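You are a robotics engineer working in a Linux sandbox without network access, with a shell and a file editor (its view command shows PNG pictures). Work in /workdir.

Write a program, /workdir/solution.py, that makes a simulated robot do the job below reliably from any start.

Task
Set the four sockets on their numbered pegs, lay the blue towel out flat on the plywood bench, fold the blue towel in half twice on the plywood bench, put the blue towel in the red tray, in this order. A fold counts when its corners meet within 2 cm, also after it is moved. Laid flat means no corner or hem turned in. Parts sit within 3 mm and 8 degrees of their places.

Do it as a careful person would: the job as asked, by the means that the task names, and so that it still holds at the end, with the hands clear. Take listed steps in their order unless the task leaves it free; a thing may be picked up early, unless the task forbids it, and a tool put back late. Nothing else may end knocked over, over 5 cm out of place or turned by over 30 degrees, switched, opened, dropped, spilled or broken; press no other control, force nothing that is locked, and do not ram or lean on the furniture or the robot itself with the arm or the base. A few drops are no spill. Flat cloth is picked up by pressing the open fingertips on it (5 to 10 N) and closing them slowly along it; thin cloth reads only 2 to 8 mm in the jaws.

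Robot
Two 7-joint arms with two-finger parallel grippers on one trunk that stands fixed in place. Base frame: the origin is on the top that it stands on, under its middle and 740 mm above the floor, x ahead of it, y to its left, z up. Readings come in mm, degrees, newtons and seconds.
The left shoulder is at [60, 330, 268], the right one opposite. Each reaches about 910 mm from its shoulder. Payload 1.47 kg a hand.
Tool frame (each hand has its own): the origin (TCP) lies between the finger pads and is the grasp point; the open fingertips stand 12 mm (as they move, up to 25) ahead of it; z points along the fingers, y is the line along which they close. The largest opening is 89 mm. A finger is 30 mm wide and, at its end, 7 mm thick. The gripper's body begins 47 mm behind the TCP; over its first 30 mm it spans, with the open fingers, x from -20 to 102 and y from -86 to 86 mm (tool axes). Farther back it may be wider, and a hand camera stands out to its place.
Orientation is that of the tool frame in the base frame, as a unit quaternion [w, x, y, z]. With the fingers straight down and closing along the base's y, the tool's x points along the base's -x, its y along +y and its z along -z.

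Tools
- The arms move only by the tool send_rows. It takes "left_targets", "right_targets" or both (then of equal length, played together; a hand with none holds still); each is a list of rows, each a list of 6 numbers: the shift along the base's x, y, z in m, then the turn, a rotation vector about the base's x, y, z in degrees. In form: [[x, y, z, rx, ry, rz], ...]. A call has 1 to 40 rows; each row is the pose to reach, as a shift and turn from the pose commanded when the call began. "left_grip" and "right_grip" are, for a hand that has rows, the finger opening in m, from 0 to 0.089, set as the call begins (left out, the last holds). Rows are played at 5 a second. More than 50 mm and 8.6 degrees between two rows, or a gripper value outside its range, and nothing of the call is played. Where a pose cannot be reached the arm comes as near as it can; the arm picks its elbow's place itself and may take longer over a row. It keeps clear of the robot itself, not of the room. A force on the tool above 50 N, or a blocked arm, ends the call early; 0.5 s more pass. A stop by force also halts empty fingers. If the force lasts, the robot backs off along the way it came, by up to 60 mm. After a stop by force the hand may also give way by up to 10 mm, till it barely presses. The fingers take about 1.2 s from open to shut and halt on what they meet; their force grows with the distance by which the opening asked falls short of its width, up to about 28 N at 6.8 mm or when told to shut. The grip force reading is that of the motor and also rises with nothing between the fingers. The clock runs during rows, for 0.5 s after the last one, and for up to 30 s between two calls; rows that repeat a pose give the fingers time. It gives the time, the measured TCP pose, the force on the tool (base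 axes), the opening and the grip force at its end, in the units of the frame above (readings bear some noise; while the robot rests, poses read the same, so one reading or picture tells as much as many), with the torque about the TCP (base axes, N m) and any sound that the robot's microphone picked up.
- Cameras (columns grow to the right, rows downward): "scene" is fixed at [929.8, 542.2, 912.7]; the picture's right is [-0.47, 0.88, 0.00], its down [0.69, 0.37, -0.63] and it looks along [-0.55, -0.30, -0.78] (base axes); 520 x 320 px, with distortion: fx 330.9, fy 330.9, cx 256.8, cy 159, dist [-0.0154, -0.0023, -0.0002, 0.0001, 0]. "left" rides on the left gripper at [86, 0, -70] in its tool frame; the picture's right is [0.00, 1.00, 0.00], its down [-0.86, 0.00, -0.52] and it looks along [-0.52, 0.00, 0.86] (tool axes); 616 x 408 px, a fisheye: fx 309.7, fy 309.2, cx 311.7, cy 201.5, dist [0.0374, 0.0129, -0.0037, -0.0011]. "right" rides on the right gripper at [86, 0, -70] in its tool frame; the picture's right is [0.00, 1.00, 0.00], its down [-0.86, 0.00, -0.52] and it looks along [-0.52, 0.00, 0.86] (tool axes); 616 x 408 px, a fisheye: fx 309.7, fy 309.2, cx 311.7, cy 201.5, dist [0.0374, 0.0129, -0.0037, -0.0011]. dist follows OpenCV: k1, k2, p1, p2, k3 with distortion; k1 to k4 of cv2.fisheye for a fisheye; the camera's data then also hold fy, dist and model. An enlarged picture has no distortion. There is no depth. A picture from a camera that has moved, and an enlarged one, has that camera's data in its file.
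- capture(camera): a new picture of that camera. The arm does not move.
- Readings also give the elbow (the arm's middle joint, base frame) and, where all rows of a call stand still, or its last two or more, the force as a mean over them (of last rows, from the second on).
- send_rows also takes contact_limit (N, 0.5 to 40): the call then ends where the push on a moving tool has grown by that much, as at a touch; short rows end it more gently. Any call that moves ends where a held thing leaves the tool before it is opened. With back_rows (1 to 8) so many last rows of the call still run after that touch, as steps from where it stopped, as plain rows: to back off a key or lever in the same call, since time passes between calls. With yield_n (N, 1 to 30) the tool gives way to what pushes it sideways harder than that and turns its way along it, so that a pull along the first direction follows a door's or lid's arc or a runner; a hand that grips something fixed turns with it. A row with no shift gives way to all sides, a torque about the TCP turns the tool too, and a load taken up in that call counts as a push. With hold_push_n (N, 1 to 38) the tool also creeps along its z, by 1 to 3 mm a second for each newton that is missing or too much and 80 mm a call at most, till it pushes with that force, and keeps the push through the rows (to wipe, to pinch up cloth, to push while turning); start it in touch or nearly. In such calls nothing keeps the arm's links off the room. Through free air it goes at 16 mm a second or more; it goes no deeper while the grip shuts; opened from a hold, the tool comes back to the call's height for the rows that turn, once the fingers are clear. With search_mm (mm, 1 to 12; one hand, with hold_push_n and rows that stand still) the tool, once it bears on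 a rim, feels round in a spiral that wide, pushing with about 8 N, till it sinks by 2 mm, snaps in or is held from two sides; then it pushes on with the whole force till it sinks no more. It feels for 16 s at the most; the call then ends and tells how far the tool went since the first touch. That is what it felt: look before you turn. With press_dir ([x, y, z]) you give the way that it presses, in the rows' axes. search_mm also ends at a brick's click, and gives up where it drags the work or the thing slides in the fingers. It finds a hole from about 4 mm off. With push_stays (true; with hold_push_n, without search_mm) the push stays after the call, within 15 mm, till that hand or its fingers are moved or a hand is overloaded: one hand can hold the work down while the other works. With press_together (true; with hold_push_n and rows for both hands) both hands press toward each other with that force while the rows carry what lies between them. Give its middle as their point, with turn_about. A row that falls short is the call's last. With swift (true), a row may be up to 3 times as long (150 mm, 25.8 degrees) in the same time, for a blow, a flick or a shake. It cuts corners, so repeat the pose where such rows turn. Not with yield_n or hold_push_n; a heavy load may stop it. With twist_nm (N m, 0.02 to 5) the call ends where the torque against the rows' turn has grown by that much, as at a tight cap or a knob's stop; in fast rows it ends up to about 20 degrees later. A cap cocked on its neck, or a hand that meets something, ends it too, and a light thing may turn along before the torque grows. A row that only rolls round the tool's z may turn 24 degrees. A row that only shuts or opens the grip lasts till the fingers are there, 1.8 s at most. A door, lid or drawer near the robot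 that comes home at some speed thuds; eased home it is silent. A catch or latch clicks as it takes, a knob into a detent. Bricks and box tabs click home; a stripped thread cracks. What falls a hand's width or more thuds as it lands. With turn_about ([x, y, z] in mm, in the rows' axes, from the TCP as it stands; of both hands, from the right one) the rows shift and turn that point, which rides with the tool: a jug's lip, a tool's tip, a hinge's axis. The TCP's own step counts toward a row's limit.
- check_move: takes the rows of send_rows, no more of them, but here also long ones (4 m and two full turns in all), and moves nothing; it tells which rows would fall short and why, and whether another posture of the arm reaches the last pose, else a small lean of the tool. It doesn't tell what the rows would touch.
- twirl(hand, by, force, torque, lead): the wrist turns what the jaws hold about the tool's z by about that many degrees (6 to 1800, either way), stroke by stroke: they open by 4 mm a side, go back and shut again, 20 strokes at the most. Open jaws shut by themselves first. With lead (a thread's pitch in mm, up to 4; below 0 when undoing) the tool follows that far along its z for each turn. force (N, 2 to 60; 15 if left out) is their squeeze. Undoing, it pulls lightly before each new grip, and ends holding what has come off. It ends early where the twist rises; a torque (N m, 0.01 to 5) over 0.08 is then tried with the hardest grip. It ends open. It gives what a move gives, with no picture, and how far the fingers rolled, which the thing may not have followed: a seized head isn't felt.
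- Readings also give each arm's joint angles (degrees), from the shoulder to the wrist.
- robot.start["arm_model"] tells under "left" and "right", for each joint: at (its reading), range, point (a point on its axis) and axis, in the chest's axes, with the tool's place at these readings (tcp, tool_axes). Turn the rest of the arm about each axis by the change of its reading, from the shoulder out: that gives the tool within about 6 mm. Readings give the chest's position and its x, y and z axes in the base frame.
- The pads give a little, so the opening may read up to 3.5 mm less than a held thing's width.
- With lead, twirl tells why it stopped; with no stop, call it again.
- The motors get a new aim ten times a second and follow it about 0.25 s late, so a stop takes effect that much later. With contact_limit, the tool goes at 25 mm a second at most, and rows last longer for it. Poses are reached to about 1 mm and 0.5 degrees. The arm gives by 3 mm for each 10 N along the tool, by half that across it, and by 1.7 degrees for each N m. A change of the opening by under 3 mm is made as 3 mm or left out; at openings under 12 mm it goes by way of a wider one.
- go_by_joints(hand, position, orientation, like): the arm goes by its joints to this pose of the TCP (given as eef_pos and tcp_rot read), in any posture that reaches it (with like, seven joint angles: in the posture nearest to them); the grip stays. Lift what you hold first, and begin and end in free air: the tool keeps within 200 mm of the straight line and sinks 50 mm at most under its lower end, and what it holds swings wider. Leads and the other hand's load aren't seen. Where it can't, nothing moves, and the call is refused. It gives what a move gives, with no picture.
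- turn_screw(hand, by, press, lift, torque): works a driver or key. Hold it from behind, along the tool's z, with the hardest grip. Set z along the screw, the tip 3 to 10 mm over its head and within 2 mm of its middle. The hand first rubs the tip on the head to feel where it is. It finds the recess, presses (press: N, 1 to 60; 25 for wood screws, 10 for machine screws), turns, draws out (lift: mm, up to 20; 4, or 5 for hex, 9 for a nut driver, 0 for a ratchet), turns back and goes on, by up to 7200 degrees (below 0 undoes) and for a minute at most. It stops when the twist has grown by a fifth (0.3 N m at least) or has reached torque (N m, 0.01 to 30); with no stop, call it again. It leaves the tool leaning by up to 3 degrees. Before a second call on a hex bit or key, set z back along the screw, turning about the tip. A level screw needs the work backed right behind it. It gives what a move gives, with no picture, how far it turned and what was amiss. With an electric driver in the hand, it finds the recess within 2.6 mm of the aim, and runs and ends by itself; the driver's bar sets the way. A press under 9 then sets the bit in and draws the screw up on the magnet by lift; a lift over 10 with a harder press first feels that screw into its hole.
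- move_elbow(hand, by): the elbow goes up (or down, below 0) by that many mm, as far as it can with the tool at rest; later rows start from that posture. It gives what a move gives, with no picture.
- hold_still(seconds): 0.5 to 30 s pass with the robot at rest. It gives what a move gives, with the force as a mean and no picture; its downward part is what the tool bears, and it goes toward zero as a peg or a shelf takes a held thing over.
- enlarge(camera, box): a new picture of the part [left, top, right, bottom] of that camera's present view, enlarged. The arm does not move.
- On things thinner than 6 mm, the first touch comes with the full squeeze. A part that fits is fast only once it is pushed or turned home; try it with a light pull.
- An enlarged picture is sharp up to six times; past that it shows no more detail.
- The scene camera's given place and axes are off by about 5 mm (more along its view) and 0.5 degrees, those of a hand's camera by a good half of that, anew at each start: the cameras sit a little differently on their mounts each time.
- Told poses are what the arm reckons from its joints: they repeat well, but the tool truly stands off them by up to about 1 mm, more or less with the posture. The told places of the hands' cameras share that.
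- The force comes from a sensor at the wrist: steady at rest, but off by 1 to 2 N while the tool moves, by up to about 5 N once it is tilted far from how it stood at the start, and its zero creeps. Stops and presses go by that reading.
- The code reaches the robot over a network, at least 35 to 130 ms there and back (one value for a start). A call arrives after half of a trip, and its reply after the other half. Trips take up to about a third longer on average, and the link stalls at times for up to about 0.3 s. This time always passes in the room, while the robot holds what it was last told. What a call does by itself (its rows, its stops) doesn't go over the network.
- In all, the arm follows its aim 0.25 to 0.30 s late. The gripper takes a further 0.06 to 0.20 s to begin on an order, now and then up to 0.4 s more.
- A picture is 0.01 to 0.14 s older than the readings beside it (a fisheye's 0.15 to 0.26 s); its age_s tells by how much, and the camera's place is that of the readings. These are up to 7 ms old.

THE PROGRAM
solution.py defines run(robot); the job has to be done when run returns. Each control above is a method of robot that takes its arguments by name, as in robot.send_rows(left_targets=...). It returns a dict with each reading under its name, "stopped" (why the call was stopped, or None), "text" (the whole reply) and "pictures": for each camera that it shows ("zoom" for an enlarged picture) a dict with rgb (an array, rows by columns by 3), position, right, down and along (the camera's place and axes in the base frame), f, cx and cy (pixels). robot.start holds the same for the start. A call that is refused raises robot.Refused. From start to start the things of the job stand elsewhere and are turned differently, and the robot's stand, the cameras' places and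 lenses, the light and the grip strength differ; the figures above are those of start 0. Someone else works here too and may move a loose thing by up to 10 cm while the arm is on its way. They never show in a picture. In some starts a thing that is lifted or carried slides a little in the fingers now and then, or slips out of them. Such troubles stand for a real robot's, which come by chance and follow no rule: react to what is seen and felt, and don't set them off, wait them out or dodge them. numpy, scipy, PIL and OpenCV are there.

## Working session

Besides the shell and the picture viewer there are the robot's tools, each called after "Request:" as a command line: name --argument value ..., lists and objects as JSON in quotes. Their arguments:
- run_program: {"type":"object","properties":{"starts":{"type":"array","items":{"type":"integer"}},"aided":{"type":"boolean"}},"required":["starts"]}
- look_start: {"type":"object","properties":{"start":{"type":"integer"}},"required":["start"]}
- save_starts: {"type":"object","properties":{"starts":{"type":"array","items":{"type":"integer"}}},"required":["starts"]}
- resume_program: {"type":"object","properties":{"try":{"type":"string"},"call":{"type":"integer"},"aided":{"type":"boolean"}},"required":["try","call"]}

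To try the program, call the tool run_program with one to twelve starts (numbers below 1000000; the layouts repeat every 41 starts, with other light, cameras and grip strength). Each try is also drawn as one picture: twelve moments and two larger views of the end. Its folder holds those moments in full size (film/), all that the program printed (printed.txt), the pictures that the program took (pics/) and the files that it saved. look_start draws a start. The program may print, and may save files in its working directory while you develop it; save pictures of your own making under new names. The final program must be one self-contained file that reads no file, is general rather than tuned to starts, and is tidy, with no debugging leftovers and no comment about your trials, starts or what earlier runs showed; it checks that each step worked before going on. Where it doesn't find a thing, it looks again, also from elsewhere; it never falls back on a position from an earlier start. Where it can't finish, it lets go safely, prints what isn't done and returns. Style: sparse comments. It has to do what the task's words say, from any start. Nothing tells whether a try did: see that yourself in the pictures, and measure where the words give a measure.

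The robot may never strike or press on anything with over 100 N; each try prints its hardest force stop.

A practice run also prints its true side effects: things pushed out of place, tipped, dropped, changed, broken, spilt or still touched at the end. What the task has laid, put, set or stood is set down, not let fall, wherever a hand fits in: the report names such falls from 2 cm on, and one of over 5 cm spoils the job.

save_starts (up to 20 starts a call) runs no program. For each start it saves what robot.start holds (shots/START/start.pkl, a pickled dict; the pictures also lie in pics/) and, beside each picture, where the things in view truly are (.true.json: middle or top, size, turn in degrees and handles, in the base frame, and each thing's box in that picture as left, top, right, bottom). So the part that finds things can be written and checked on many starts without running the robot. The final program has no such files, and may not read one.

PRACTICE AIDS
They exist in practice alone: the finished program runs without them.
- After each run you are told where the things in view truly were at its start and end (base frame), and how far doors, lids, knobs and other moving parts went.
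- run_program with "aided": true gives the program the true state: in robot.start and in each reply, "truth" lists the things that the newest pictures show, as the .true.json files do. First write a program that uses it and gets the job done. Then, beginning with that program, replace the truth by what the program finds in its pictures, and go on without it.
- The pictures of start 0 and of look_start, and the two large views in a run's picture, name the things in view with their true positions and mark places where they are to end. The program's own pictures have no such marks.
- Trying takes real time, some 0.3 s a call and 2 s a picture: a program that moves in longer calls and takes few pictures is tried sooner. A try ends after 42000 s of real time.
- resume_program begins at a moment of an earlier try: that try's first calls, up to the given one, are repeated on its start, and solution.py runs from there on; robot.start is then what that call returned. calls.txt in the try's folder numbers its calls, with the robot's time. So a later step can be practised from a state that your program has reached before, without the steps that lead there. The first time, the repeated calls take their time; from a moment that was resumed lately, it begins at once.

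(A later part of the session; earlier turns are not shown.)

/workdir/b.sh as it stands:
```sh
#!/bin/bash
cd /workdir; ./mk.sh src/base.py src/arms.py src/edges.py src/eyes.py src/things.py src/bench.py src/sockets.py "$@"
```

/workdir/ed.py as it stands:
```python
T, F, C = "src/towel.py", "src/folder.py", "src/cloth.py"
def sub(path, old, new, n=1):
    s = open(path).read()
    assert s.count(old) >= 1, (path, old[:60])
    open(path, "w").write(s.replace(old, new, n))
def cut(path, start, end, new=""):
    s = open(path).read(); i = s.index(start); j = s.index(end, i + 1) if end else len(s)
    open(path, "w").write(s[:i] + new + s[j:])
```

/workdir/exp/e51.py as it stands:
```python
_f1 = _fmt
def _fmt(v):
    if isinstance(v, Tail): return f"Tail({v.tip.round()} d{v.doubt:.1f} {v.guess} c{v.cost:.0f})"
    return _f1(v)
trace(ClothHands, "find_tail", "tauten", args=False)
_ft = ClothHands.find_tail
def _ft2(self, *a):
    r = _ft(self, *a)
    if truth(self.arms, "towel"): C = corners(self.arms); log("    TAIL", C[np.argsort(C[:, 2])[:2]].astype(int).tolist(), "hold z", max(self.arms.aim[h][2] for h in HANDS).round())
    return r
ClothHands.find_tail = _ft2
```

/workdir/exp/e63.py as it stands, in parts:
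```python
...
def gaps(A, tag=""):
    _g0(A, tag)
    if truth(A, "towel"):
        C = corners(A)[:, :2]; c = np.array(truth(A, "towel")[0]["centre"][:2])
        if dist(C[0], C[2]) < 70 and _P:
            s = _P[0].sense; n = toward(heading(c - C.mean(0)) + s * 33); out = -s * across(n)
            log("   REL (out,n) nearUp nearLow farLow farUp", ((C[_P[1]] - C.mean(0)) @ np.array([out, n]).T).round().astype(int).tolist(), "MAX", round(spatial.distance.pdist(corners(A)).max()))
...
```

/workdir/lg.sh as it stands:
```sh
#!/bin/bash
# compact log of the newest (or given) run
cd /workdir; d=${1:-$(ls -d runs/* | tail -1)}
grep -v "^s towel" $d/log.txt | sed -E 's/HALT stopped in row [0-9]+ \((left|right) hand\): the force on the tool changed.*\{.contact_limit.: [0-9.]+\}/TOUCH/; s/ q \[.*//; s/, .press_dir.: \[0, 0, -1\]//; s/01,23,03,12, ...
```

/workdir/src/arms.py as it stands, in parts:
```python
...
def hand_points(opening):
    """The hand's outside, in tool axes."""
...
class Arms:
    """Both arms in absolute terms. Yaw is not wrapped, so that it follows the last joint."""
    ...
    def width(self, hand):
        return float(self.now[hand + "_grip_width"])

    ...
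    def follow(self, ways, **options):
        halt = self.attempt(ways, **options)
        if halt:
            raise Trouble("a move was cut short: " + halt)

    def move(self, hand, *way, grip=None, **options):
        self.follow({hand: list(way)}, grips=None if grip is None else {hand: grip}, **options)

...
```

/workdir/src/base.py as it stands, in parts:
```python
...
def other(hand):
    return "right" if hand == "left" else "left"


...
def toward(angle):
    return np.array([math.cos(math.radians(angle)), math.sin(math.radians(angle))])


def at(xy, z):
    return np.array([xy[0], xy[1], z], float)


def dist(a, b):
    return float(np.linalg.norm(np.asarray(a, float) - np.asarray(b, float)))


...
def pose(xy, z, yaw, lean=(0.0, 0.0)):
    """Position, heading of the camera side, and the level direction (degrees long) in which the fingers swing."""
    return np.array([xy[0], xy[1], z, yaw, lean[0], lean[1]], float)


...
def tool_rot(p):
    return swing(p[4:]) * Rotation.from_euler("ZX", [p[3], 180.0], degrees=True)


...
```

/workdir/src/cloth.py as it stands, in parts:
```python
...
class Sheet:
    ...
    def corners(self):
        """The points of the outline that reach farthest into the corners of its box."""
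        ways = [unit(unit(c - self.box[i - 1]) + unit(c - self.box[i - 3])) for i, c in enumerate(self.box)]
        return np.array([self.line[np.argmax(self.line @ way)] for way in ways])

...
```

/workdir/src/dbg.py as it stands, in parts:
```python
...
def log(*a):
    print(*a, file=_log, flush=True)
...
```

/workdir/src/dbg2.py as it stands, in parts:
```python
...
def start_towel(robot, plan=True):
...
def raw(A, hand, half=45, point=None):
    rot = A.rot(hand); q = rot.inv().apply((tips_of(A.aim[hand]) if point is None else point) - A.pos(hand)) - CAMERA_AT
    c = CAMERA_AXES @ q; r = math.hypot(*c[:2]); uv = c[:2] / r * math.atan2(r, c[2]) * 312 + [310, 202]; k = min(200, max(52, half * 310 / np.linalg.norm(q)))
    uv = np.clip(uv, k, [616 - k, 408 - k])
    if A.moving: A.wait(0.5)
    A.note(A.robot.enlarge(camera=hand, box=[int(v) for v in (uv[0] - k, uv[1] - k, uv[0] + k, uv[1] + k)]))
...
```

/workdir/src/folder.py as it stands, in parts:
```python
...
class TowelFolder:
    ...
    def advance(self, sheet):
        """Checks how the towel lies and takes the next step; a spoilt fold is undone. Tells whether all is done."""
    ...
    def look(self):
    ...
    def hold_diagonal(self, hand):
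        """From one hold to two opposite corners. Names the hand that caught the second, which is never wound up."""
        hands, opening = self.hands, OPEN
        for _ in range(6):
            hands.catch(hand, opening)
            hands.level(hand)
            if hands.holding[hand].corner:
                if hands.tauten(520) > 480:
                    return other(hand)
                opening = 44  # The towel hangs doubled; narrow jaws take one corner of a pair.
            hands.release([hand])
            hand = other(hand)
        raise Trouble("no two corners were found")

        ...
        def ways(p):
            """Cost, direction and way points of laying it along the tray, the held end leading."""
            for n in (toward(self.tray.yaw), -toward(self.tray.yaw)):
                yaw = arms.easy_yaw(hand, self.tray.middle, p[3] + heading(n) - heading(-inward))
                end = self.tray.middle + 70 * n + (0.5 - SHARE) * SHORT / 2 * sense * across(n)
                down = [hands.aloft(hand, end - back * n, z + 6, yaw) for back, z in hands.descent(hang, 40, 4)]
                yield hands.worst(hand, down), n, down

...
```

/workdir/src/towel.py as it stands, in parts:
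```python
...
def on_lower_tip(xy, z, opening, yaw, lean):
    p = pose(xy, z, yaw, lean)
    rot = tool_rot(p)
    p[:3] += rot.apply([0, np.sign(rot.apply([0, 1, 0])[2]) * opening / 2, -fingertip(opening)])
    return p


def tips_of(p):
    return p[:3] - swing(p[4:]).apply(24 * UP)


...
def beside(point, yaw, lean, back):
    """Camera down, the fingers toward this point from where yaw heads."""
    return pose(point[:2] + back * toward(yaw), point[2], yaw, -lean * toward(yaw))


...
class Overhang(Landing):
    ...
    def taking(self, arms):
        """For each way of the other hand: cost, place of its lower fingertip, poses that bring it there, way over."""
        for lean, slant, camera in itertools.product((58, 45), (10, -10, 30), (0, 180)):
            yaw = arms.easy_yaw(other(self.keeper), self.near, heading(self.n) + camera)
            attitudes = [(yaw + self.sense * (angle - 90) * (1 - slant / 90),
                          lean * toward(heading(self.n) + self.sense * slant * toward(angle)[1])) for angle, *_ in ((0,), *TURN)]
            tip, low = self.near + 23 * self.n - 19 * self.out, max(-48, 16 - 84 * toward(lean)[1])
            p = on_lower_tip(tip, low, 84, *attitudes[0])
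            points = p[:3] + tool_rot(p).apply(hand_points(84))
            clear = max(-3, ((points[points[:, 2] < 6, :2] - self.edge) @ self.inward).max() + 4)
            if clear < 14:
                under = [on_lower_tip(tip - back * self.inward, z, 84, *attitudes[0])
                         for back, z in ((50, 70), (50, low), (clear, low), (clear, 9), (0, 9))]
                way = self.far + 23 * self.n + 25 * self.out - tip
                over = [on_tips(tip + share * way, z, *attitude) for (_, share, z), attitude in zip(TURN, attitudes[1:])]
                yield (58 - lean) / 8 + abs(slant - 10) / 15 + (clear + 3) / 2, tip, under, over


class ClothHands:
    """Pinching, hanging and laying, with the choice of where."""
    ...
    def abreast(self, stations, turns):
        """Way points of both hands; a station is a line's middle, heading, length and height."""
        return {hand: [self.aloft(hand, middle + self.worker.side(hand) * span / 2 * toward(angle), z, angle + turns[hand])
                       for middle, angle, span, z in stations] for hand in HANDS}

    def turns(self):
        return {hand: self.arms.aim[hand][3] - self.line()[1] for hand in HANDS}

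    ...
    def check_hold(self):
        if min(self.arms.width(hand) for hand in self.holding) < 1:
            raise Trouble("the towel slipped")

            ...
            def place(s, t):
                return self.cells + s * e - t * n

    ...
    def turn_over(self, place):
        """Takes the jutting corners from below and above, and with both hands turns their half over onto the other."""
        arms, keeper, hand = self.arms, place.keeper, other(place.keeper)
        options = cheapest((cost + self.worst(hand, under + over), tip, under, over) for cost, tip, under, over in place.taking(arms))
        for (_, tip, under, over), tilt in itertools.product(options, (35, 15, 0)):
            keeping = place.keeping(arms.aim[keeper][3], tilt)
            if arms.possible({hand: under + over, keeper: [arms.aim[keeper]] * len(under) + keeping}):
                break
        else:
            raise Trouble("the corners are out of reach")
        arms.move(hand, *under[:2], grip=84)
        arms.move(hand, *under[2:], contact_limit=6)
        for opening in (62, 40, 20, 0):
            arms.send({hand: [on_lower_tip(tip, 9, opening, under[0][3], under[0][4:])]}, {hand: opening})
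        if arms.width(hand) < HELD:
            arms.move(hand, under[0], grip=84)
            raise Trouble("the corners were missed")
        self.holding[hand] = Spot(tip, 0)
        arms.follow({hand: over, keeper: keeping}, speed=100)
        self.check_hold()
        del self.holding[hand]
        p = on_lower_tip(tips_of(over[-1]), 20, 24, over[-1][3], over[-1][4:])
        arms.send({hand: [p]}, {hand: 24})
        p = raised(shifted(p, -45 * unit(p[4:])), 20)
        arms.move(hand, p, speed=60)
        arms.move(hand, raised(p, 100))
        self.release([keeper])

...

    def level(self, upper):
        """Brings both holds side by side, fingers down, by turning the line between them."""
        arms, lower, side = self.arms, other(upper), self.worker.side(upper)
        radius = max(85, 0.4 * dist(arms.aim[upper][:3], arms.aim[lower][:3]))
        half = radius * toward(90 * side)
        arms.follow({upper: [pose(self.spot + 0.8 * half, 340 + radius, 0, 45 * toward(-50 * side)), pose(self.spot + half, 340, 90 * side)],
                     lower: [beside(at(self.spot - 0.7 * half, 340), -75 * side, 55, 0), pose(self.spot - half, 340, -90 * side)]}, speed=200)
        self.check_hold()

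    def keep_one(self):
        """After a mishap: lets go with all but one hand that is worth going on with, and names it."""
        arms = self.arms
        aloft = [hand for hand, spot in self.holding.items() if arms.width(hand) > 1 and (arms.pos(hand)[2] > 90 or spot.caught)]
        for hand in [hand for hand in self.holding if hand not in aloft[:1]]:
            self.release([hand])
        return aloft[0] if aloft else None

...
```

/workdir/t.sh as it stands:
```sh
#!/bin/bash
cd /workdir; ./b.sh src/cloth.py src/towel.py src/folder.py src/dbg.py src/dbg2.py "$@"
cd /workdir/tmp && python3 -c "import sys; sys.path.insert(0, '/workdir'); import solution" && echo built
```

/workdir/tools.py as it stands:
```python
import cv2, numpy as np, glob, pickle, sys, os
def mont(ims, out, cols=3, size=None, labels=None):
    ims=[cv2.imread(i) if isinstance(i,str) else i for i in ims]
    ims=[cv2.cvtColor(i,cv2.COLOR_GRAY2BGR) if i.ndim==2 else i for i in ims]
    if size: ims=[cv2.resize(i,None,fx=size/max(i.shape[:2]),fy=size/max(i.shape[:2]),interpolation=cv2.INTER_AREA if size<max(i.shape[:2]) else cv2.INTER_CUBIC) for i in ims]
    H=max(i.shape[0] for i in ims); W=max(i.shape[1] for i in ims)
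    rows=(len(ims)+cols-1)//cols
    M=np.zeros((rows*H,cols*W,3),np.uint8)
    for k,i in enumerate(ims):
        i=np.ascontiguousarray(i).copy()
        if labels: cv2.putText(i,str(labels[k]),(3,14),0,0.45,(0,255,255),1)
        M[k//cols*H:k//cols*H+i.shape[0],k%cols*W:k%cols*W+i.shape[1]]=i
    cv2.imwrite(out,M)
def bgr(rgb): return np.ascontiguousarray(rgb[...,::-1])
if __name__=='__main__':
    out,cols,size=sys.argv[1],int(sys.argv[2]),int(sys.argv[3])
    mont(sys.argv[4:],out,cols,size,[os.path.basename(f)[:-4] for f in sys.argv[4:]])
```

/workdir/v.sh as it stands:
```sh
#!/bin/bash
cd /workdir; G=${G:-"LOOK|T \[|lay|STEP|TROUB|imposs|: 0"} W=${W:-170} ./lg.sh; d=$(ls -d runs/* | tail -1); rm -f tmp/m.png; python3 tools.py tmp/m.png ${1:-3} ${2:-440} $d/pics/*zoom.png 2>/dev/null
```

```bash
cd /workdir && for r in 107_start2 107_start38 107_start1; do echo == $r; grep -B14 -m1 "no room" runs/$r/log.txt | grep -v "^s towel" | sed -E 's/HALT stopped in row [0-9]+ \((left|right) hand\): the force on the tool changed.*\{.contact_limit.: [0-9.]+\}/TOUCH/' | cut -c1-220; done; python3 tools.py tmp/m.png 3 520 shots/0/pics/*scene.png shots/13/pics/*scene.png shots/2/pics/*scene.png
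```

```text
== 107_start2
   TOUCH r t 390.6 [ 505.5 -100.6   27. ] [14.  0.  0.] F [0.3 0.  1.2] w 36.5 0.5 q [-18  35  46 120 -38  42  40] ez 489.0
    {'left': 36.0, 'right': 36.0} {'hold_push_n': 7, 'press_dir': [0, 0, -1]} l t 391.9 [ 265.2 -157.9   25.9] [14. -0. -0.] F [-0.2  2.2  6.2] w 36.0 0.7 q [ 37  33  32 114 -26  40  98] ez 489.0
    {'left': 36.0, 'right': 36.0} {'hold_push_n': 7, 'press_dir': [0, 0, -1]} r t 391.9 [ 506.  -100.1   26.7] [14.  0.  0.] F [-1.5 -1.   6.7] w 36.8 0.3 q [-18  35  46 119 -38  42  40] ez 487.9
    {'left': 6, 'right': 6} {'hold_push_n': 7, 'press_dir': [0, 0, -1]} l t 394.5 [ 265.8 -159.5   26.3] [14.  0. -0.] F [-0.2  0.5  7.2] w 4.8 0.0 q [ 37  33  31 114 -26  40  99] ez 489.2
    {'left': 6, 'right': 6} {'hold_push_n': 7, 'press_dir': [0, 0, -1]} r t 394.5 [506.4 -98.6  26.9] [14.  0.  0.] F [-0.2 -0.1  8. ] w 4.8 0.0 q [-17  35  46 119 -38  41  40] ez 488.1
    {'left': 0, 'right': 0}  l t 395.9 [ 265.3 -158.5   26.2] [14.  0. -0.] F [ 0.8 -0.2  3.8] w 2.5 28.0 q [ 37  33  32 114 -26  40  98] ez 489.0
    {'left': 0, 'right': 0}  r t 395.9 [506.1 -99.1  26.9] [14.  0.  0.] F [0.3 0.1 3.9] w 2.5 28.1 q [-17  35  46 119 -38  42  40] ez 489.0
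[395.9 #43 cpu0.7] take  -> {left: ([ 265.1 -159.    24.    13.7    0.     0. ], Spot), right: ([ 505.1 -101.    24.    13.7    0.     0. ], Spot)}
   TOUCH l t 400.4 [ 261.1 -158.2  268. ] [14. -0.  0.] F [2.  1.3 0.9] w 2.5 27.9 q [32 13 40 97 -9 73 87] ez 544.0
   TOUCH r t 400.4 [509.3 -99.8 267.9] [14. -0. -0.] F [-1.9 -0.8  0.1] w 2.5 28.1 q [-33  13  66 103 -12  72  22] ez 549.0
[400.4 #43 cpu0.0] tauten  -> 254.81
[400.4 #43 cpu0.0] hoist  -> None
   HANG T [[528, -89, 30], [527, -103, 34], [241, -172, 29], [250, -165, 28]] 0.05 256.0 01,23,03,12,02,13: [15, 11, 288, 294, 299, 284]
[400.4 #43] TROUBLE in fold: there is no room for the towel
== 107_start38
   SWIVEL right -60 span 365 low z 101.0 80.0 M [0.05, -0.06, -0.1]
   TOUCH l t 377.7 [491.6  75.2 333.6] [-81.   0.   0.] F [-0.8 -1.1 -0.4] w 2.1 27.2 q [ -9   6  42  94  -4  81 -48] ez 555.9
   TOUCH r t 377.7 [ 347.8 -241.1  333.4] [66.  0. -0.] F [0.9 1.7 0.1] w 2.1 27.5 q [ 24 -35  -5 131  -3  84 -45] ez 538.0
[377.7 #43 cpu0.0] tauten  -> 347.50
   SWIVEL right 0 span 347 low z 107.0 79.0 M [0.01, -0.01, -0.06]
   TOUCH l t 381.5 [489.5  70.4 333.3] [-81.   0.   0.] F [-0.7 -1.2 -0.5] w 2.1 27.5 q [ -8   6  42  94  -4  81 -47] ez 554.9
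   TOUCH r t 381.5 [ 349.4 -237.4  333.8] [115.   0.  -0.] F [0.8 1.5 0.2] w 2.1 28.2 q [ 36 -35 -13 130  -8  84 -89] ez 537.0
[381.5 #43 cpu0.0] tauten  -> 338.24
   SWIVEL right 50 span 338 low z 126.0 78.0 M [0.04, -0.01, -0.07]
   TOUCH l t 391.1 [501.2  97.2 333.8] [-81.   0.   0.] F [-0.7 -1.3 -0.3] w 2.1 27.1 q [-10   5  40  95  -3  81 -51] ez 556.1
   TOUCH r t 391.1 [ 336.5 -264.1  333.3] [-94.   0.   0.] F [0.6 1.5 0.2] w 2.1 28.0 q [-13 -41  18 133  12  87  94] ez 522.0
[391.1 #43 cpu0.0] tauten  -> 396.92
   SWIVEL right -160 span 397 low z 94.0 79.0 M [0.04, -0.04, 0.02]
[391.1 #43] TROUBLE in gather: there is no room for the towel
== 107_start1
   impossible {'left': '[516.1 144.9  32.   11.7   0.   -0. ]', 'right': '[266.6  91.9  32.   11.8   0.    0. ]'} row 2: joint 1 at its end (1 is at the shoulder); short by 46.0 mm and
   impossible {'left': '[522.1 151.   32.   11.7   0.   -0. ]', 'right': '[272.7  98.   32.   11.8   0.    0. ]'} row 2: joint 1 at its end (1 is at the shoulder); short by 45.0 mm and
   impossible {'left': '[528.2 157.1  32.   11.7   0.   -0. ]', 'right': '[278.7 104.   32.   11.8   0.    0. ]'} row 2: joint 1 at its end (1 is at the shoulder); short by 44.0 mm and
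   impossible {'left': '[473.7 102.5  32.   11.7   0.   -0. ]', 'right': '[224.2  49.5  32.   11.8   0.    0. ]'} row 1: joint 1 at its end (1 is at the shoulder); short by 5.0 mm and 
   impossible {'left': '[534.3 163.1  32.   11.7   0.   -0. ]', 'right': '[284.8 110.1  32.   11.8   0.    0. ]'} row 2: joint 1 at its end (1 is at the shoulder); short by 43.0 mm and
   impossible {'left': '[540.3 169.2  32.   11.7   0.   -0. ]', 'right': '[290.9 116.2  32.   11.8   0.    0. ]'} row 2: joint 1 at its end (1 is at the shoulder); short by 43.0 mm and
   impossible {'left': '[546.4 175.2  32.   11.7   0.   -0. ]', 'right': '[296.9 122.2  32.   11.8   0.    0. ]'} row 2: joint 1 at its end (1 is at the shoulder); short by 41.0 mm and
   impossible {'left': '[558.5 187.4  32.   11.7   0.   -0. ]', 'right': '[309.  134.3  32.   11.8   0.    0. ]'} row 2: joint 1 at its end (1 is at the shoulder); short by 40.0 mm and
   impossible {'left': '[552.4 181.3  32.   11.7   0.   -0. ]', 'right': '[303.  128.3  32.   11.8   0.    0. ]'} row 2: joint 1 at its end (1 is at the shoulder); short by 41.0 mm and
   impossible {'left': '[536.5 127.7  32.   -0.3   0.   -0. ]', 'right': '[281.5 127.7  32.   -0.2   0.    0. ]'} row 2: joint 1 at its end (1 is at the shoulder); short by 45.0 mm and
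   impossible {'left': '[542.6 133.8  32.   -0.3   0.   -0. ]', 'right': '[287.5 133.8  32.   -0.2   0.    0. ]'} row 2: joint 1 at its end (1 is at the shoulder); short by 43.0 mm and
   impossible {'left': '[548.6 139.8  32.   -0.3   0.   -0. ]', 'right': '[293.6 139.8  32.   -0.2   0.    0. ]'} row 2: joint 1 at its end (1 is at the shoulder); short by 42.0 mm and
   impossible {'left': '[554.7 145.9  32.   -0.3   0.   -0. ]', 'right': '[299.7 145.9  32.   -0.2   0.    0. ]'} row 2: joint 1 at its end (1 is at the shoulder); short by 40.0 mm and
   impossible {'left': '[560.8 152.   32.   -0.3   0.   -0. ]', 'right': '[305.7 152.   32.   -0.2   0.    0. ]'} row 2: joint 1 at its end (1 is at the shoulder); short by 39.0 mm and
[401.8 #44] TROUBLE in fold: there is no room for the towel
```

View /workdir/tmp/m.png

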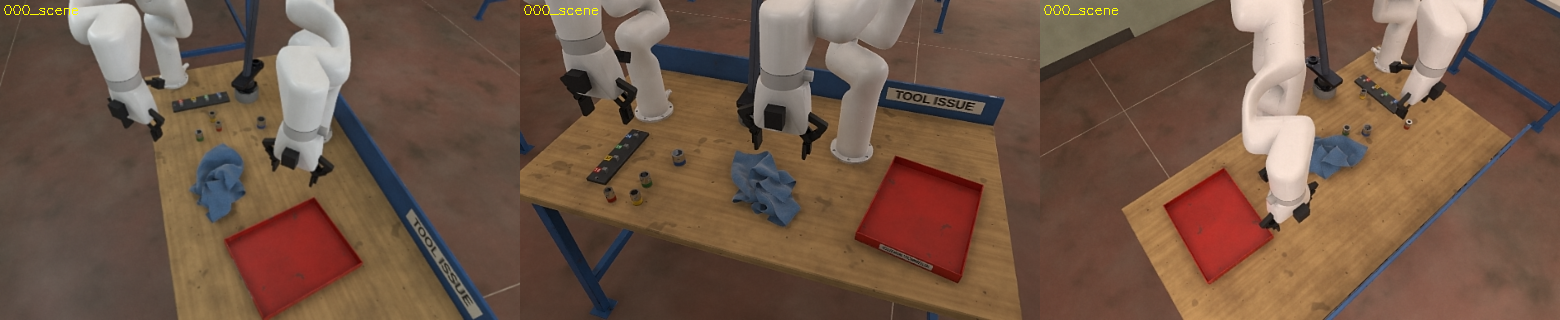

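```bash
cd /workdir && python3 - <<'E'
from ed import *
cut(T,"            tip, low = self.near + 23","                way = self.far + 23",'''            tip, low = self.near + 23 * self.n - 19 * self.out, 13 - 88 * toward(lean)[1]
            p = on_lower_tip(tip, low, 88, *attitudes[0])
            points = p[:3] + tool_rot(p).apply(hand_points(88))
            clear = max(-3, ((points[points[:, 2] < 6, :2] - self.edge) @ self.inward).max() + 4)
            if clear < 14:
                # The finger rises outward, along the arc of the drooping corners.
                under = [on_lower_tip(tip - back * self.inward, z, 88, *attitudes[0])
                         for back, z in ((50, 70), (50, low), (clear, low), (clear, -45), (clear + 10, -15), (clear + 8, 9), (0, 9))]
''')
sub(T,"arms.move(hand, *under[:2], grip=84)","arms.move(hand, *under[:2], grip=88)")
sub(T,"arms.move(hand, under[0], grip=84)","arms.move(hand, under[0], grip=88)")
cut(T,"    def level(self, upper):","    def keep_one",'''    def level(self, upper):
        """Brings both holds side by side, fingers down, by turning the line between them. Tells how long that was."""
        arms, lower, side = self.arms, other(upper), self.worker.side(upper)
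        length = dist(arms.aim[upper][:3], arms.aim[lower][:3])
        radius = max(85, 0.4 * length)
        half = radius * toward(90 * side)
        arms.follow({upper: [pose(self.spot + 0.8 * half, 340 + radius, 0, 45 * toward(-50 * side)), pose(self.spot + half, 340, 90 * side)],
                     lower: [beside(at(self.spot - 0.7 * half, 340), -75 * side, 55, 0), pose(self.spot - half, 340, -90 * side)]}, speed=200)
        self.check_hold()
        return length

''')
cut(F,"            hands.level(hand)\n","                opening = 44",'''            length = hands.level(hand)
            if hands.holding[hand].corner:
                if length > 465:
                    self.arms.follow(hands.abreast([(hands.spot, 90, length + 3, 316)], hands.turns()))
                    return other(hand)
''')
E
sed -i 's/trace(ClothHands, "find_tail", "tauten", args=False)/trace(ClothHands, "find_tail", "tauten", "level", args=False)/' exp/e51.py
cat > exp/e64.py <<'E'
_to = ClothHands.turn_over
_in = [None]
def _to2(self, place):
    _in[0] = other(place.keeper)
    try: _to(self, place)
    finally: _in[0] = None
ClothHands.turn_over = _to2
_at3 = Arms.attempt
def _at4(self, ways, **o):
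    h = _in[0]
    if h in ways and "contact_limit" in o:
        for p in ways[h]:
            r = _at3(self, {h: [p]}, **o)
            if r: return r
        return None
    return _at3(self, ways, **o)
Arms.attempt = _at4
_s3 = Arms.send
def _s4(self, tracks, grips=None, **o):
    r = _s3(self, tracks, grips, **o); h = _in[0]
    if h and h in tracks:
        raw(self, h, 70); gaps(self, "   TO %s w%.0f" % (tips_of(self.aim[h]).round(), self.width(h)))
    return r
Arms.send = _s4
E
cat > exp/e42.py <<'E'
def run(robot):
    F = start_towel(robot); A = F.arms
    F.gather = F.spread = F.first_holds = None
    with contextlib.suppress(TypeError, Trouble):
        for k in range(4):
            if F.advance(F.look()): break
E
./t.sh exp/e30.py exp/e51.py exp/e63.py exp/e64.py exp/e42.py
```

```text
built
```

Request:
resume_program --try "107_start3" --call 225 --aided true

```text
start 3: the program ran to its end; ended at 541 s after 143 calls; force stops 0; side effects: none; picture: runs/111_start3/film.png
truly, at the start (base frame, mm): thirteen millimetre socket middle [334.0, -87.0, 19.0], turned -30.0 degrees; seventeen millimetre socket middle [231.0, 64.0, 19.0], turned 93.0 degrees; nineteen millimetre socket middle [351.0, 40.0, 19.0], turned 35.0 degrees; twenty-four millimetre socket middle [140.0, -26.0, 19.0], turned 165.0 degrees; blue towel middle [390.0, 137.0, 18.0], its own corners [[348.0, 77.0, 3.0], [497.0, 156.0, 1.0], [451.0, 201.0, 21.0], [238.0, 85.0, 1.0]], 24% lying open; plywood bench top [318.0, 247.0, 0.0], turned 45.0 degrees; red tray top [616.0, 393.0, 4.0], turned 26.0 degrees; red tray middle [616.0, 393.0, 15.0], turned 26.0 degrees
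truly, at the end (base frame, mm): thirteen millimetre socket middle [189.0, -191.0, 31.0], turned -46.0 degrees; seventeen millimetre socket middle [151.0, -154.0, 31.0], turned 135.0 degrees; nineteen millimetre socket middle [114.0, -117.0, 31.0], turned 45.0 degrees; twenty-four millimetre socket middle [77.0, -81.0, 31.0], turned 136.0 degrees; blue towel middle [506.0, 443.0, 19.0], its own corners [[337.0, 399.0, 1.0], [612.0, 280.0, 5.0], [582.0, 528.0, 9.0], [321.0, 410.0, 1.0]], 37% lying open; plywood bench top [318.0, 247.0, 0.0], turned 45.0 degrees; red tray top [616.0, 393.0, 4.0], turned 26.0 degrees; red tray middle [616.0, 393.0, 15.0], turned 26.0 degrees
```

```bash
cd /workdir; TAIL=60 G="LOOK|T \[|lay|STEP|TROUB|imposs|REL|pairs|HALT [^s]|blocked" ./v.sh 7 228
```

```text
[355.4 #3] LOOK Sheet(area 97.4 box 458x291 hid 0 ([577. 113.] a94 f4) ([415. 337.] a90 f5) ([62. 74.] a94 f4) ([ 225. -163.] a89 f3)) misfit [13, 93, 140] faults [0.8 0.
 T [[414, 343, 2], [54, 74, 1], [223, -169, 2], [579, 113, 1]] 0.98 10.0 [449, 454, 283, 296, 546, 526]
[355.4 #3] STEP fold
 HANG T [[241, 215, 32], [239, 204, 34], [397, -42, 29], [389, -27, 32]] 0.04 258.0 [11, 17, 284, 292, 301, 275]
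[399.2 #5 cpu0.4] lay -> Over(left skew 20 edge [515. -54.] near [546. -86.] far [ 281. -209.])
 pairs planned [545.9 -85.5] [ 281.2 -208.9]
 PEEK T [[536, -74, -32], [530, -72, -38], [276, -212, 1], [286, -206, 3]] 0.5 20.0 [9, 12, 285, 293, 296, 281]
 find_pairs T [[536, -74, -32], [530, -72, -38], [276, -212, 1], [286, -206, 3]] 0.5 20.0 [9, 12, 285, 293, 296, 281]
 pairs found [536.2 -78.2] [ 278.2 -211.3]
 REL once near [[2.0, 4.0], [-3.0, 8.0]] far [[-2.0, 0.0], [9.0, 2.0]]
 TO [ 501. -106. 161.] w89 T [[536, -74, -32], [530, -72, -38], [276, -212, 1], [286, -206, 3]] 0.5 20.0 [9, 12, 285, 293, 296, 281]
 TO [524. -74. -31.] w89 T [[536, -74, -32], [530, -72, -38], [276, -212, 1], [286, -206, 3]] 0.5 20.0 [9, 12, 285, 293, 296, 281]
 TO [491. -41. -31.] w89 T [[536, -74, -32], [530, -72, -38], [276, -212, 1], [286, -206, 3]] 0.5 20.0 [9, 12, 285, 293, 296, 281]
 TO [491. -41. -14.] w89 T [[536, -74, -32], [530, -72, -35], [276, -212, 1], [286, -206, 3]] 0.5 20.0 [7, 12, 285, 292, 296, 281]
 TO [498. -48. 16.] w89 T [[542, -81, 0], [535, -79, -6], [276, -212, 1], [286, -206, 3]] 0.5 20.0 [9, 12, 285, 291, 297, 280]
 TO [497. -47. 40.] w89 T [[534, -70, 32], [530, -72, 23], [276, -212, 1], [286, -206, 3]] 0.5 32.0 [10, 12, 284, 291, 296, 279]
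 TO [489. -39. 40.] w89 T [[515, -42, 27], [515, -52, 21], [277, -212, 1], [286, -206, 3]] 0.49 27.0 [12, 11, 283, 287, 294, 277]
 TO [496. -50. 33.] w62 T [[517, -43, 28], [515, -53, 22], [277, -212, 1], [286, -206, 3]] 0.49 29.0 [12, 11, 284, 287, 295, 276]
 TO [502. -57. 25.] w40 T [[518, -44, 30], [516, -53, 22], [277, -212, 1], [286, -206, 3]] 0.49 30.0 [12, 11, 284, 288, 295, 277]
 TO [506. -62. 18.] w20 T [[524, -51, 30], [518, -57, 23], [277, -212, 1], [286, -206, 3]] 0.49 30.0 [11, 11, 285, 287, 296, 276]
 TO [510. -66. 10.] w3 T [[535, -61, 18], [527, -68, 17], [277, -212, 1], [286, -206, 3]] 0.49 20.0 [11, 11, 289, 289, 299, 278]
 TO [ 383. -132. 66.] w3 T [[372, -137, 85], [378, -138, 83], [281, -209, 1], [290, -203, 3]] 0.32 85.0 [6, 11, 133, 146, 143, 136]
 TO [ 291. -180. 12.] w3 T [[275, -193, 19], [280, -193, 21], [279, -212, 1], [288, -206, 3]] 0.26 23.0 [5, 11, 24, 28, 26, 24]
 REL (out,n) nearUp nearLow farLow farUp [[-1, 10], [3, 7], [-7, -9], [4, -8]] MAX 28
 TO [ 291. -174. 30.] w24 T [[270, -192, 28], [279, -189, 29], [277, -210, 1], [286, -204, 3]] 0.26 29.0 [10, 11, 32, 35, 33, 31]
 REL (out,n) nearUp nearLow farLow farUp [[-4, 10], [5, 8], [-6, -10], [5, -8]] MAX 35
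 TO [ 310. -215. 50.] w24 T [[268, -198, 4], [279, -196, 6], [277, -210, 1], [286, -204, 3]] 0.26 23.0 [11, 11, 19, 15, 15, 11]
 REL (out,n) nearUp nearLow farLow farUp [[-7, 8], [4, 5], [-4, -7], [7, -6]] MAX 19
 TO [ 310. -215. 150.] w24 T [[268, -198, 4], [279, -196, 6], [277, -210, 1], [286, -204, 3]] 0.26 23.0 [11, 11, 19, 15, 15, 11]
 REL (out,n) nearUp nearLow farLow farUp [[-7, 8], [4, 5], [-4, -7], [7, -6]] MAX 19
 turn_over T [[268, -198, 4], [279, -196, 6], [277, -210, 1], [286, -204, 3]] 0.26 24.0 [11, 11, 19, 15, 15, 11]
 REL (out,n) nearUp nearLow farLow farUp [[-7, 8], [4, 5], [-4, -7], [7, -6]] MAX 19
[474.1 #7] LOOK Sheet(area 24.9 box 231x149 hid 0 ([ 405. -145.] a84 f6) ([298. 55.] a93 f4) ([175. -12.] a88 f3) ([ 278. -206.] a88 f6)) misfit [139, 58, 5] faults [17.1
 T [[268, -198, 4], [279, -196, 6], [277, -210, 1], [286, -204, 3]] 0.26 24.0 [11, 11, 19, 15, 15, 11]
 REL (out,n) nearUp nearLow farLow farUp [[-7, 8], [4, 5], [-4, -7], [7, -6]] MAX 19
[474.1 #7] STEP stow
[540.9 #11] LOOK Sheet(area 37.4 box 357x237 hid 0 ([612. 286.] a96 f4) ([661. 335.] a134 f14) ([604. 543.] a71 f16) ([331. 472.] a109 f8) ([326. 412.] a97 f8)) misfit [1
 T [[337, 399, 1], [612, 280, 5], [582, 528, 9], [321, 410, 1]] 0.37 59.0 [300, 287, 19, 250, 277, 319]
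```

View /workdir/tmp/m.png

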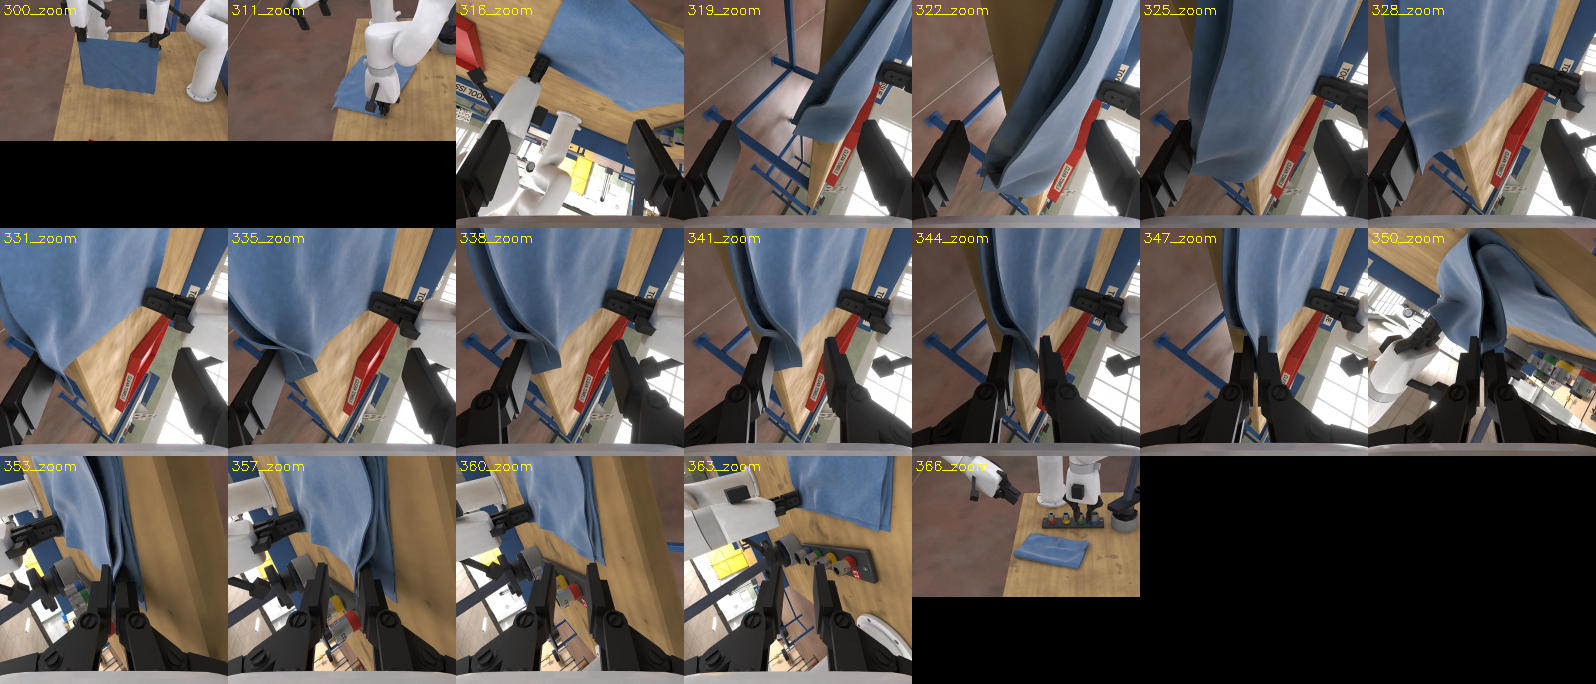

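```bash
cd /workdir && sed -n '/STEP stow/,$p' runs/111_start3/log.txt | grep -v "^s towel" | sed -E 's/HALT stopped in row [0-9]+ \((left|right) hand\): the force on the tool changed.*\{.contact_limit.: [0-9.]+\}/TOUCH/' | cut -c1-200; ls runs/111_start3/film runs/111_start3/pics | tail -30; python3 tools.py tmp/m.png 3 520 $(ls runs/111_start3/pics/*[te].png | tail -5 ) $(ls runs/111_start3/film/*.png | tail -4)
```

```text
[474.1 #7] STEP stow
    {'left': 89.0}  l t 482.6 [561.  363.7 378.5] [30. 14.  8.] F [-0.5 -1.  -0.1] w 88.8 0.0 q [-42  -8  38 104  -2  69  27] ez 564.0
TRAY Tray([616. 395.] 116 True) [([616.0, 393.0, 4.0], 26.0)]
    {'left': 55.0}  l t 489.1 [ 319.1 -170.4  149.6] [28.  0.  0.] F [-0.6 -1.1 -0.2] w 54.8 0.0 q [-71 -35 123  99  33  64  69] ez 491.0
   TOUCH l t 495.1 [ 321.2 -171.3   24.4] [28. -2.  4.] F [-1.3 -0.7  1. ] w 54.8 0.1 q [-79 -49 133  98  42  58  65] ez 434.0
    {'left': 55.0}  l t 496.0 [ 320.7 -171.8   24.1] [28. -2.  4.] F [ 0.1 -0.4  3.2] w 54.8 0.9 q [-79 -49 132  98  42  58  66] ez 433.1
    {'left': 46}  l t 497.4 [ 317.7 -169.    25.7] [28. -3.  5.] F [ 0.9 -2.3  2.6] w 46.2 1.1 q [-78 -49 132  98  41  58  66] ez 434.0
    {'left': 38}  l t 498.8 [ 316.3 -166.2   26.8] [28. -3.  6.] F [ 0.4 -3.2  3.1] w 36.3 1.7 q [-78 -49 132  97  41  60  66] ez 434.0
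    {'left': 29}  l t 500.2 [ 314.6 -162.6   27.3] [28. -4.  7.] F [-1.3 -2.1  4.2] w 26.3 0.3 q [-79 -50 132  96  40  63  66] ez 430.9
    {'left': 21}  l t 501.6 [ 313.1 -159.4   27.2] [28. -5.  9.] F [ 0.1 -3.   3.2] w 18.9 1.9 q [-80 -50 132  95  39  65  67] ez 429.1
    {'left': 13}  l t 503.1 [ 311.6 -156.6   27.4] [28. -5.  9.] F [ 0.4 -2.4  4.2] w 12.9 5.6 q [-79 -50 132  96  39  64  67] ez 430.9
    {'left': 7}  l t 504.5 [ 309.8 -153.8   27.4] [28. -5.  9.] F [ 0.  -3.   6.1] w 11.5 17.2 q [-79 -49 131  96  39  64  67] ez 431.9
    {'left': 0}  l t 505.9 [ 309.4 -153.8   28.1] [28. -5.  9.] F [ 0.3 -2.3  4. ] w 10.7 27.9 q [-78 -49 131  96  39  64  67] ez 433.2
[505.9 #9 cpu0.3] take  -> {left: ([ 318.5 -170.6   24.    28.1    0.     0. ], Spot)}
LOW ELBOW left [265.9, 542.1, 303.1] [-56.   82.5  85.7  98.  -83.1  84.8  67.5]
    {'left': 40}  l t 522.9 [630.2 323.8  33.7] [26.  0. -0.] F [-0.5 -1.  -0.3] w 39.6 0.1 q [-56  82  86  98 -83  85  68] ez 303.1
LOW ELBOW left [265.9, 542.1, 303.1] [-56.   82.5  85.7  98.  -83.1  84.8  67.5]
LOW ELBOW left [264.0, 539.9, 320.0] [-56.2  79.6  89.1  97.4 -79.8  87.8  67.1]
    {'left': 12}  l t 525.3 [604.4 300.1  65.8] [26.  0.  0.] F [-0.4 -0.8 -0.5] w 11.5 0.1 q [-58  79  89 104 -80  86  72] ez 322.1
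LOW ELBOW left [256.9, 545.9, 322.1] [-58.   79.2  88.7 104.1 -79.8  86.2  71.8]
   TOUCH l t 527.8 [605.7 300.1  31.2] [26.  0.  0.] F [-0.7 -1.3  0.9] w 11.5 0.0 q [-57  81  85 104 -83  83  72] ez 307.8
LOW ELBOW left [259.9, 546.9, 307.8] [-57.4  81.4  85.3 104.2 -82.7  83.4  72.1]
LOW ELBOW left [256.0, 546.0, 328.2] [-58.1  78.1  90.1 103.7 -78.4  87.2  71.5]
[533.1 #9 cpu0.0] unwind (left, [200. 620. 300.  60.   0.   0.], (-64, -32, 0, 134, 0, 78, 0)) -> None
    {'left': 89.0}  l t 536.7 [561.3 364.6 270.3] [30. 14.  8.] F [-0.8 -1.3 -0.3] w 88.8 0.0 q [-41  -6  39 120  -4  52  30] ez 564.2
    {'left': 89.0}  l t 539.8 [416.1 396.  270. ] [60.  8. 14.] F [-0.5 -1.4 -0.6] w 88.8 0.2 q [-42 -36  33 141   8  60  44] ez 529.9
[540.9 #11] LOOK Sheet(area 37.4 box 357x237 hid 0 ([612. 286.] a96 f4) ([661. 335.] a134 f14) ([604. 543.] a71 f16) ([331. 472.] a109 f8) ([326. 412.] a97 f8)) misfit [151, 85, 81] faults [17.2  9.8 
 T [[337, 399, 1], [612, 280, 5], [582, 528, 9], [321, 410, 1]] 0.37 59.0 01,23,03,12,02,13: [300, 287, 19, 250, 277, 319]
338_zoom.json
338_zoom.png
341_zoom.json
341_zoom.png
344_zoom.json
344_zoom.png
347_zoom.json
347_zoom.png
350_zoom.json
350_zoom.png
353_zoom.json
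353_zoom.png
357_zoom.json
357_zoom.png
360_zoom.json
360_zoom.png
363_zoom.json
363_zoom.png
366_zoom.json
366_zoom.png
372_right.json
372_right.png
378_left.json
378_left.png
382_left.json
382_left.png
409_left.json
409_left.png
413_left.json
413_left.png
```

View /workdir/tmp/m.png

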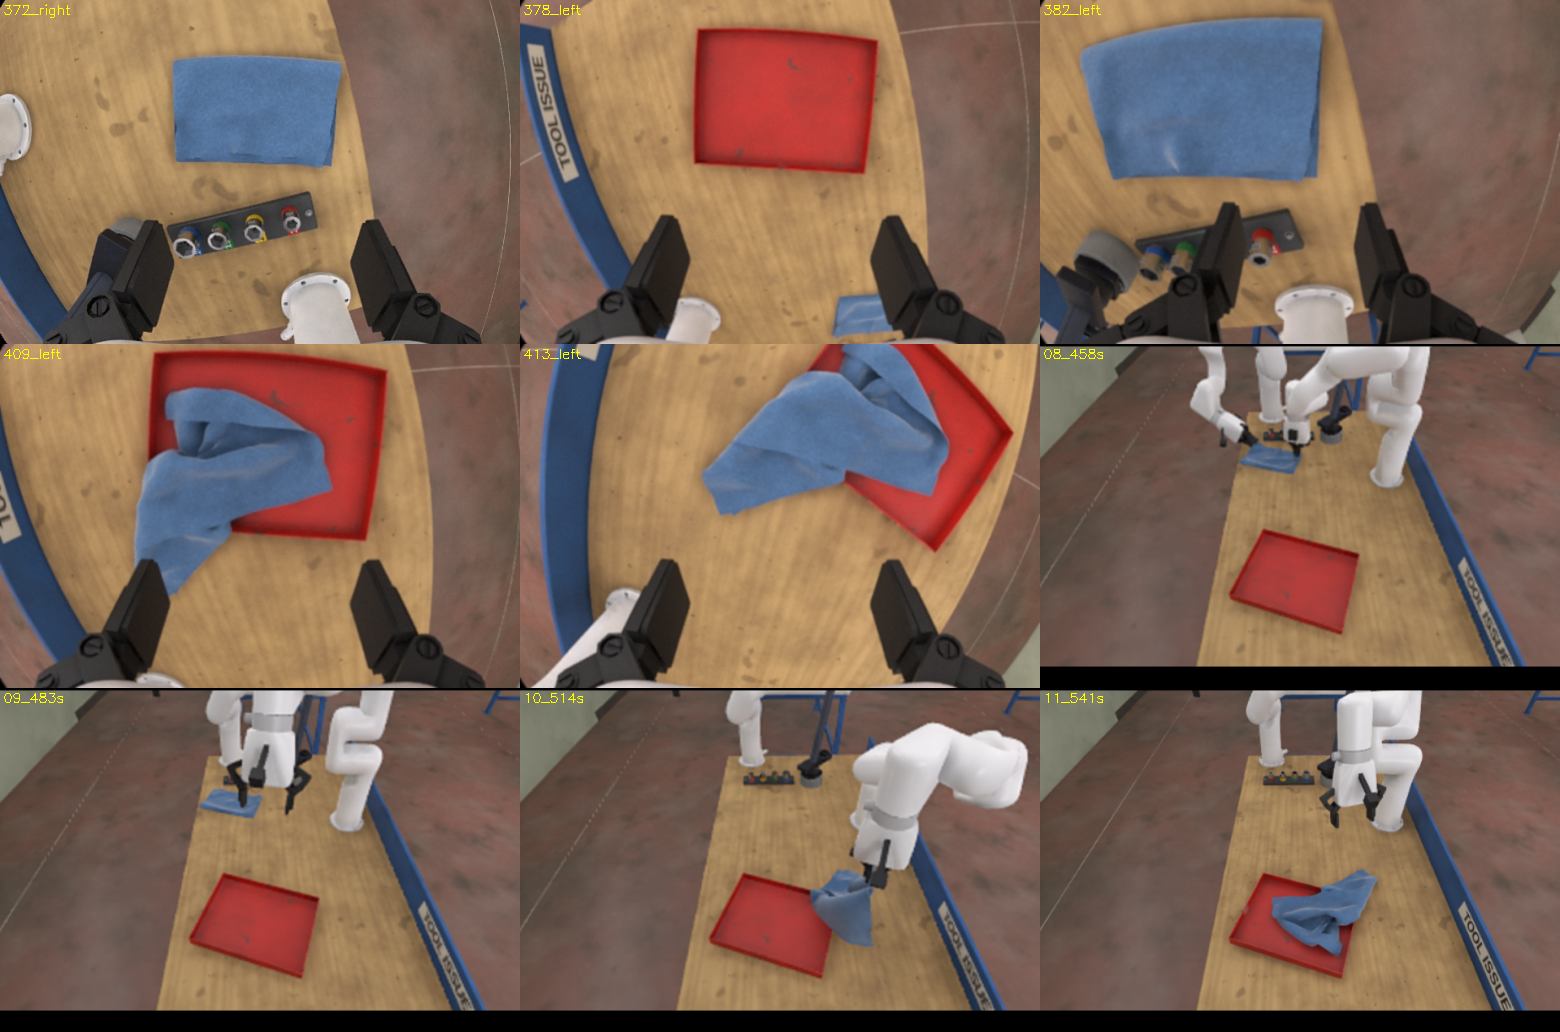

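```bash
cd /workdir && cat > tmp/st.py <<'E'
import re,glob,ast,numpy as np
from scipy.spatial.distance import pdist
for d in sorted(glob.glob('runs/*')):
    try: L=open(d+'/log.txt').read().split('\n')
    except: continue
    prev=None; w=None
    for l in L:
        m=re.search(r": 0\}.* w ([\d.]+) ",l)
        if m: w=m.group(1)
        m=re.search(r'(\w*) (?:T|towel) (\[\[.*\]\]) ([\d.]+) ([\d.]+)',l)
        if not m: continue
        C=np.array(ast.literal_eval(m.group(2)),float)
        if C[:,2].max()>60: continue
        if prev is not None and pdist(prev).max()<80 and np.linalg.norm(prev.mean(0)-C.mean(0))>150:
            print(d[5:],'w',w,pdist(prev).round(),'->',pdist(C).round())
        prev=C
E
python3 tmp/st.py; python3 - <<'E'
import cv2
im=cv2.imread('/workdir/runs/111_start3/film/10_514s.png'); print(im.shape)
h,w=im.shape[:2]; c=im[int(h*.42):int(h*.9),int(w*.45):int(w*.85)]; cv2.imwrite('/workdir/tmp/m.png',cv2.resize(c,None,fx=700/c.shape[1],fy=700/c.shape[1],interpolation=cv2.INTER_CUBIC))
E
```

```text
046_start17 w 7.3 [18. 11.  8. 26. 23.  4.] -> [62. 13.  8. 75. 69.  9.]
048_start17 w 6.7 [22. 33.  4. 48. 23. 30.] -> [38. 18.  6. 33. 36. 12.]
049_start17 w 4.5 [18. 11.  8. 26. 23.  4.] -> [21. 31.  4. 40. 24. 27.]
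050_start17 w 7.3 [18. 11.  8. 26. 23.  4.] -> [35. 15. 11. 47. 43.  4.]
051_start0 w 11.1 [ 2. 33.  5. 33.  5. 30.] -> [10. 96. 82. 88. 75. 18.]
072_start1 w 12.3 [68. 54. 48. 23. 28.  7.] -> [  9. 247. 237. 251. 239.  50.]
073_start1 w 7.6 [31. 25. 10. 10. 30. 22.] -> [36. 36.  4.  6. 35. 35.]
090_start7 w 4.0 [15. 11. 36. 11. 40. 29.] -> [ 6.  8. 40.  3. 37. 38.]
098_start7 w 8.0 [14. 12. 23.  8. 14. 12.] -> [16. 29. 22. 27. 19. 14.]
099_start7 w 8.4 [14. 12. 23.  8. 14. 12.] -> [25. 36. 28. 26. 23. 12.]
103_start7 w 7.2 [19. 15. 25. 10. 15. 12.] -> [21. 22. 23. 10.  9.  2.]
105_start7 w 7.6 [22.  5.  4. 21. 20.  2.] -> [ 20. 147.   2. 131.  19. 146.]
107_start21 w 6.8 [17. 17. 62. 23. 70. 74.] -> [  8.  18. 176.  25. 171. 177.]
111_start3 w 10.7 [11. 15. 19. 15. 11. 11.] -> [300. 277.  19. 250. 319. 287.]
(400, 640, 3)
```

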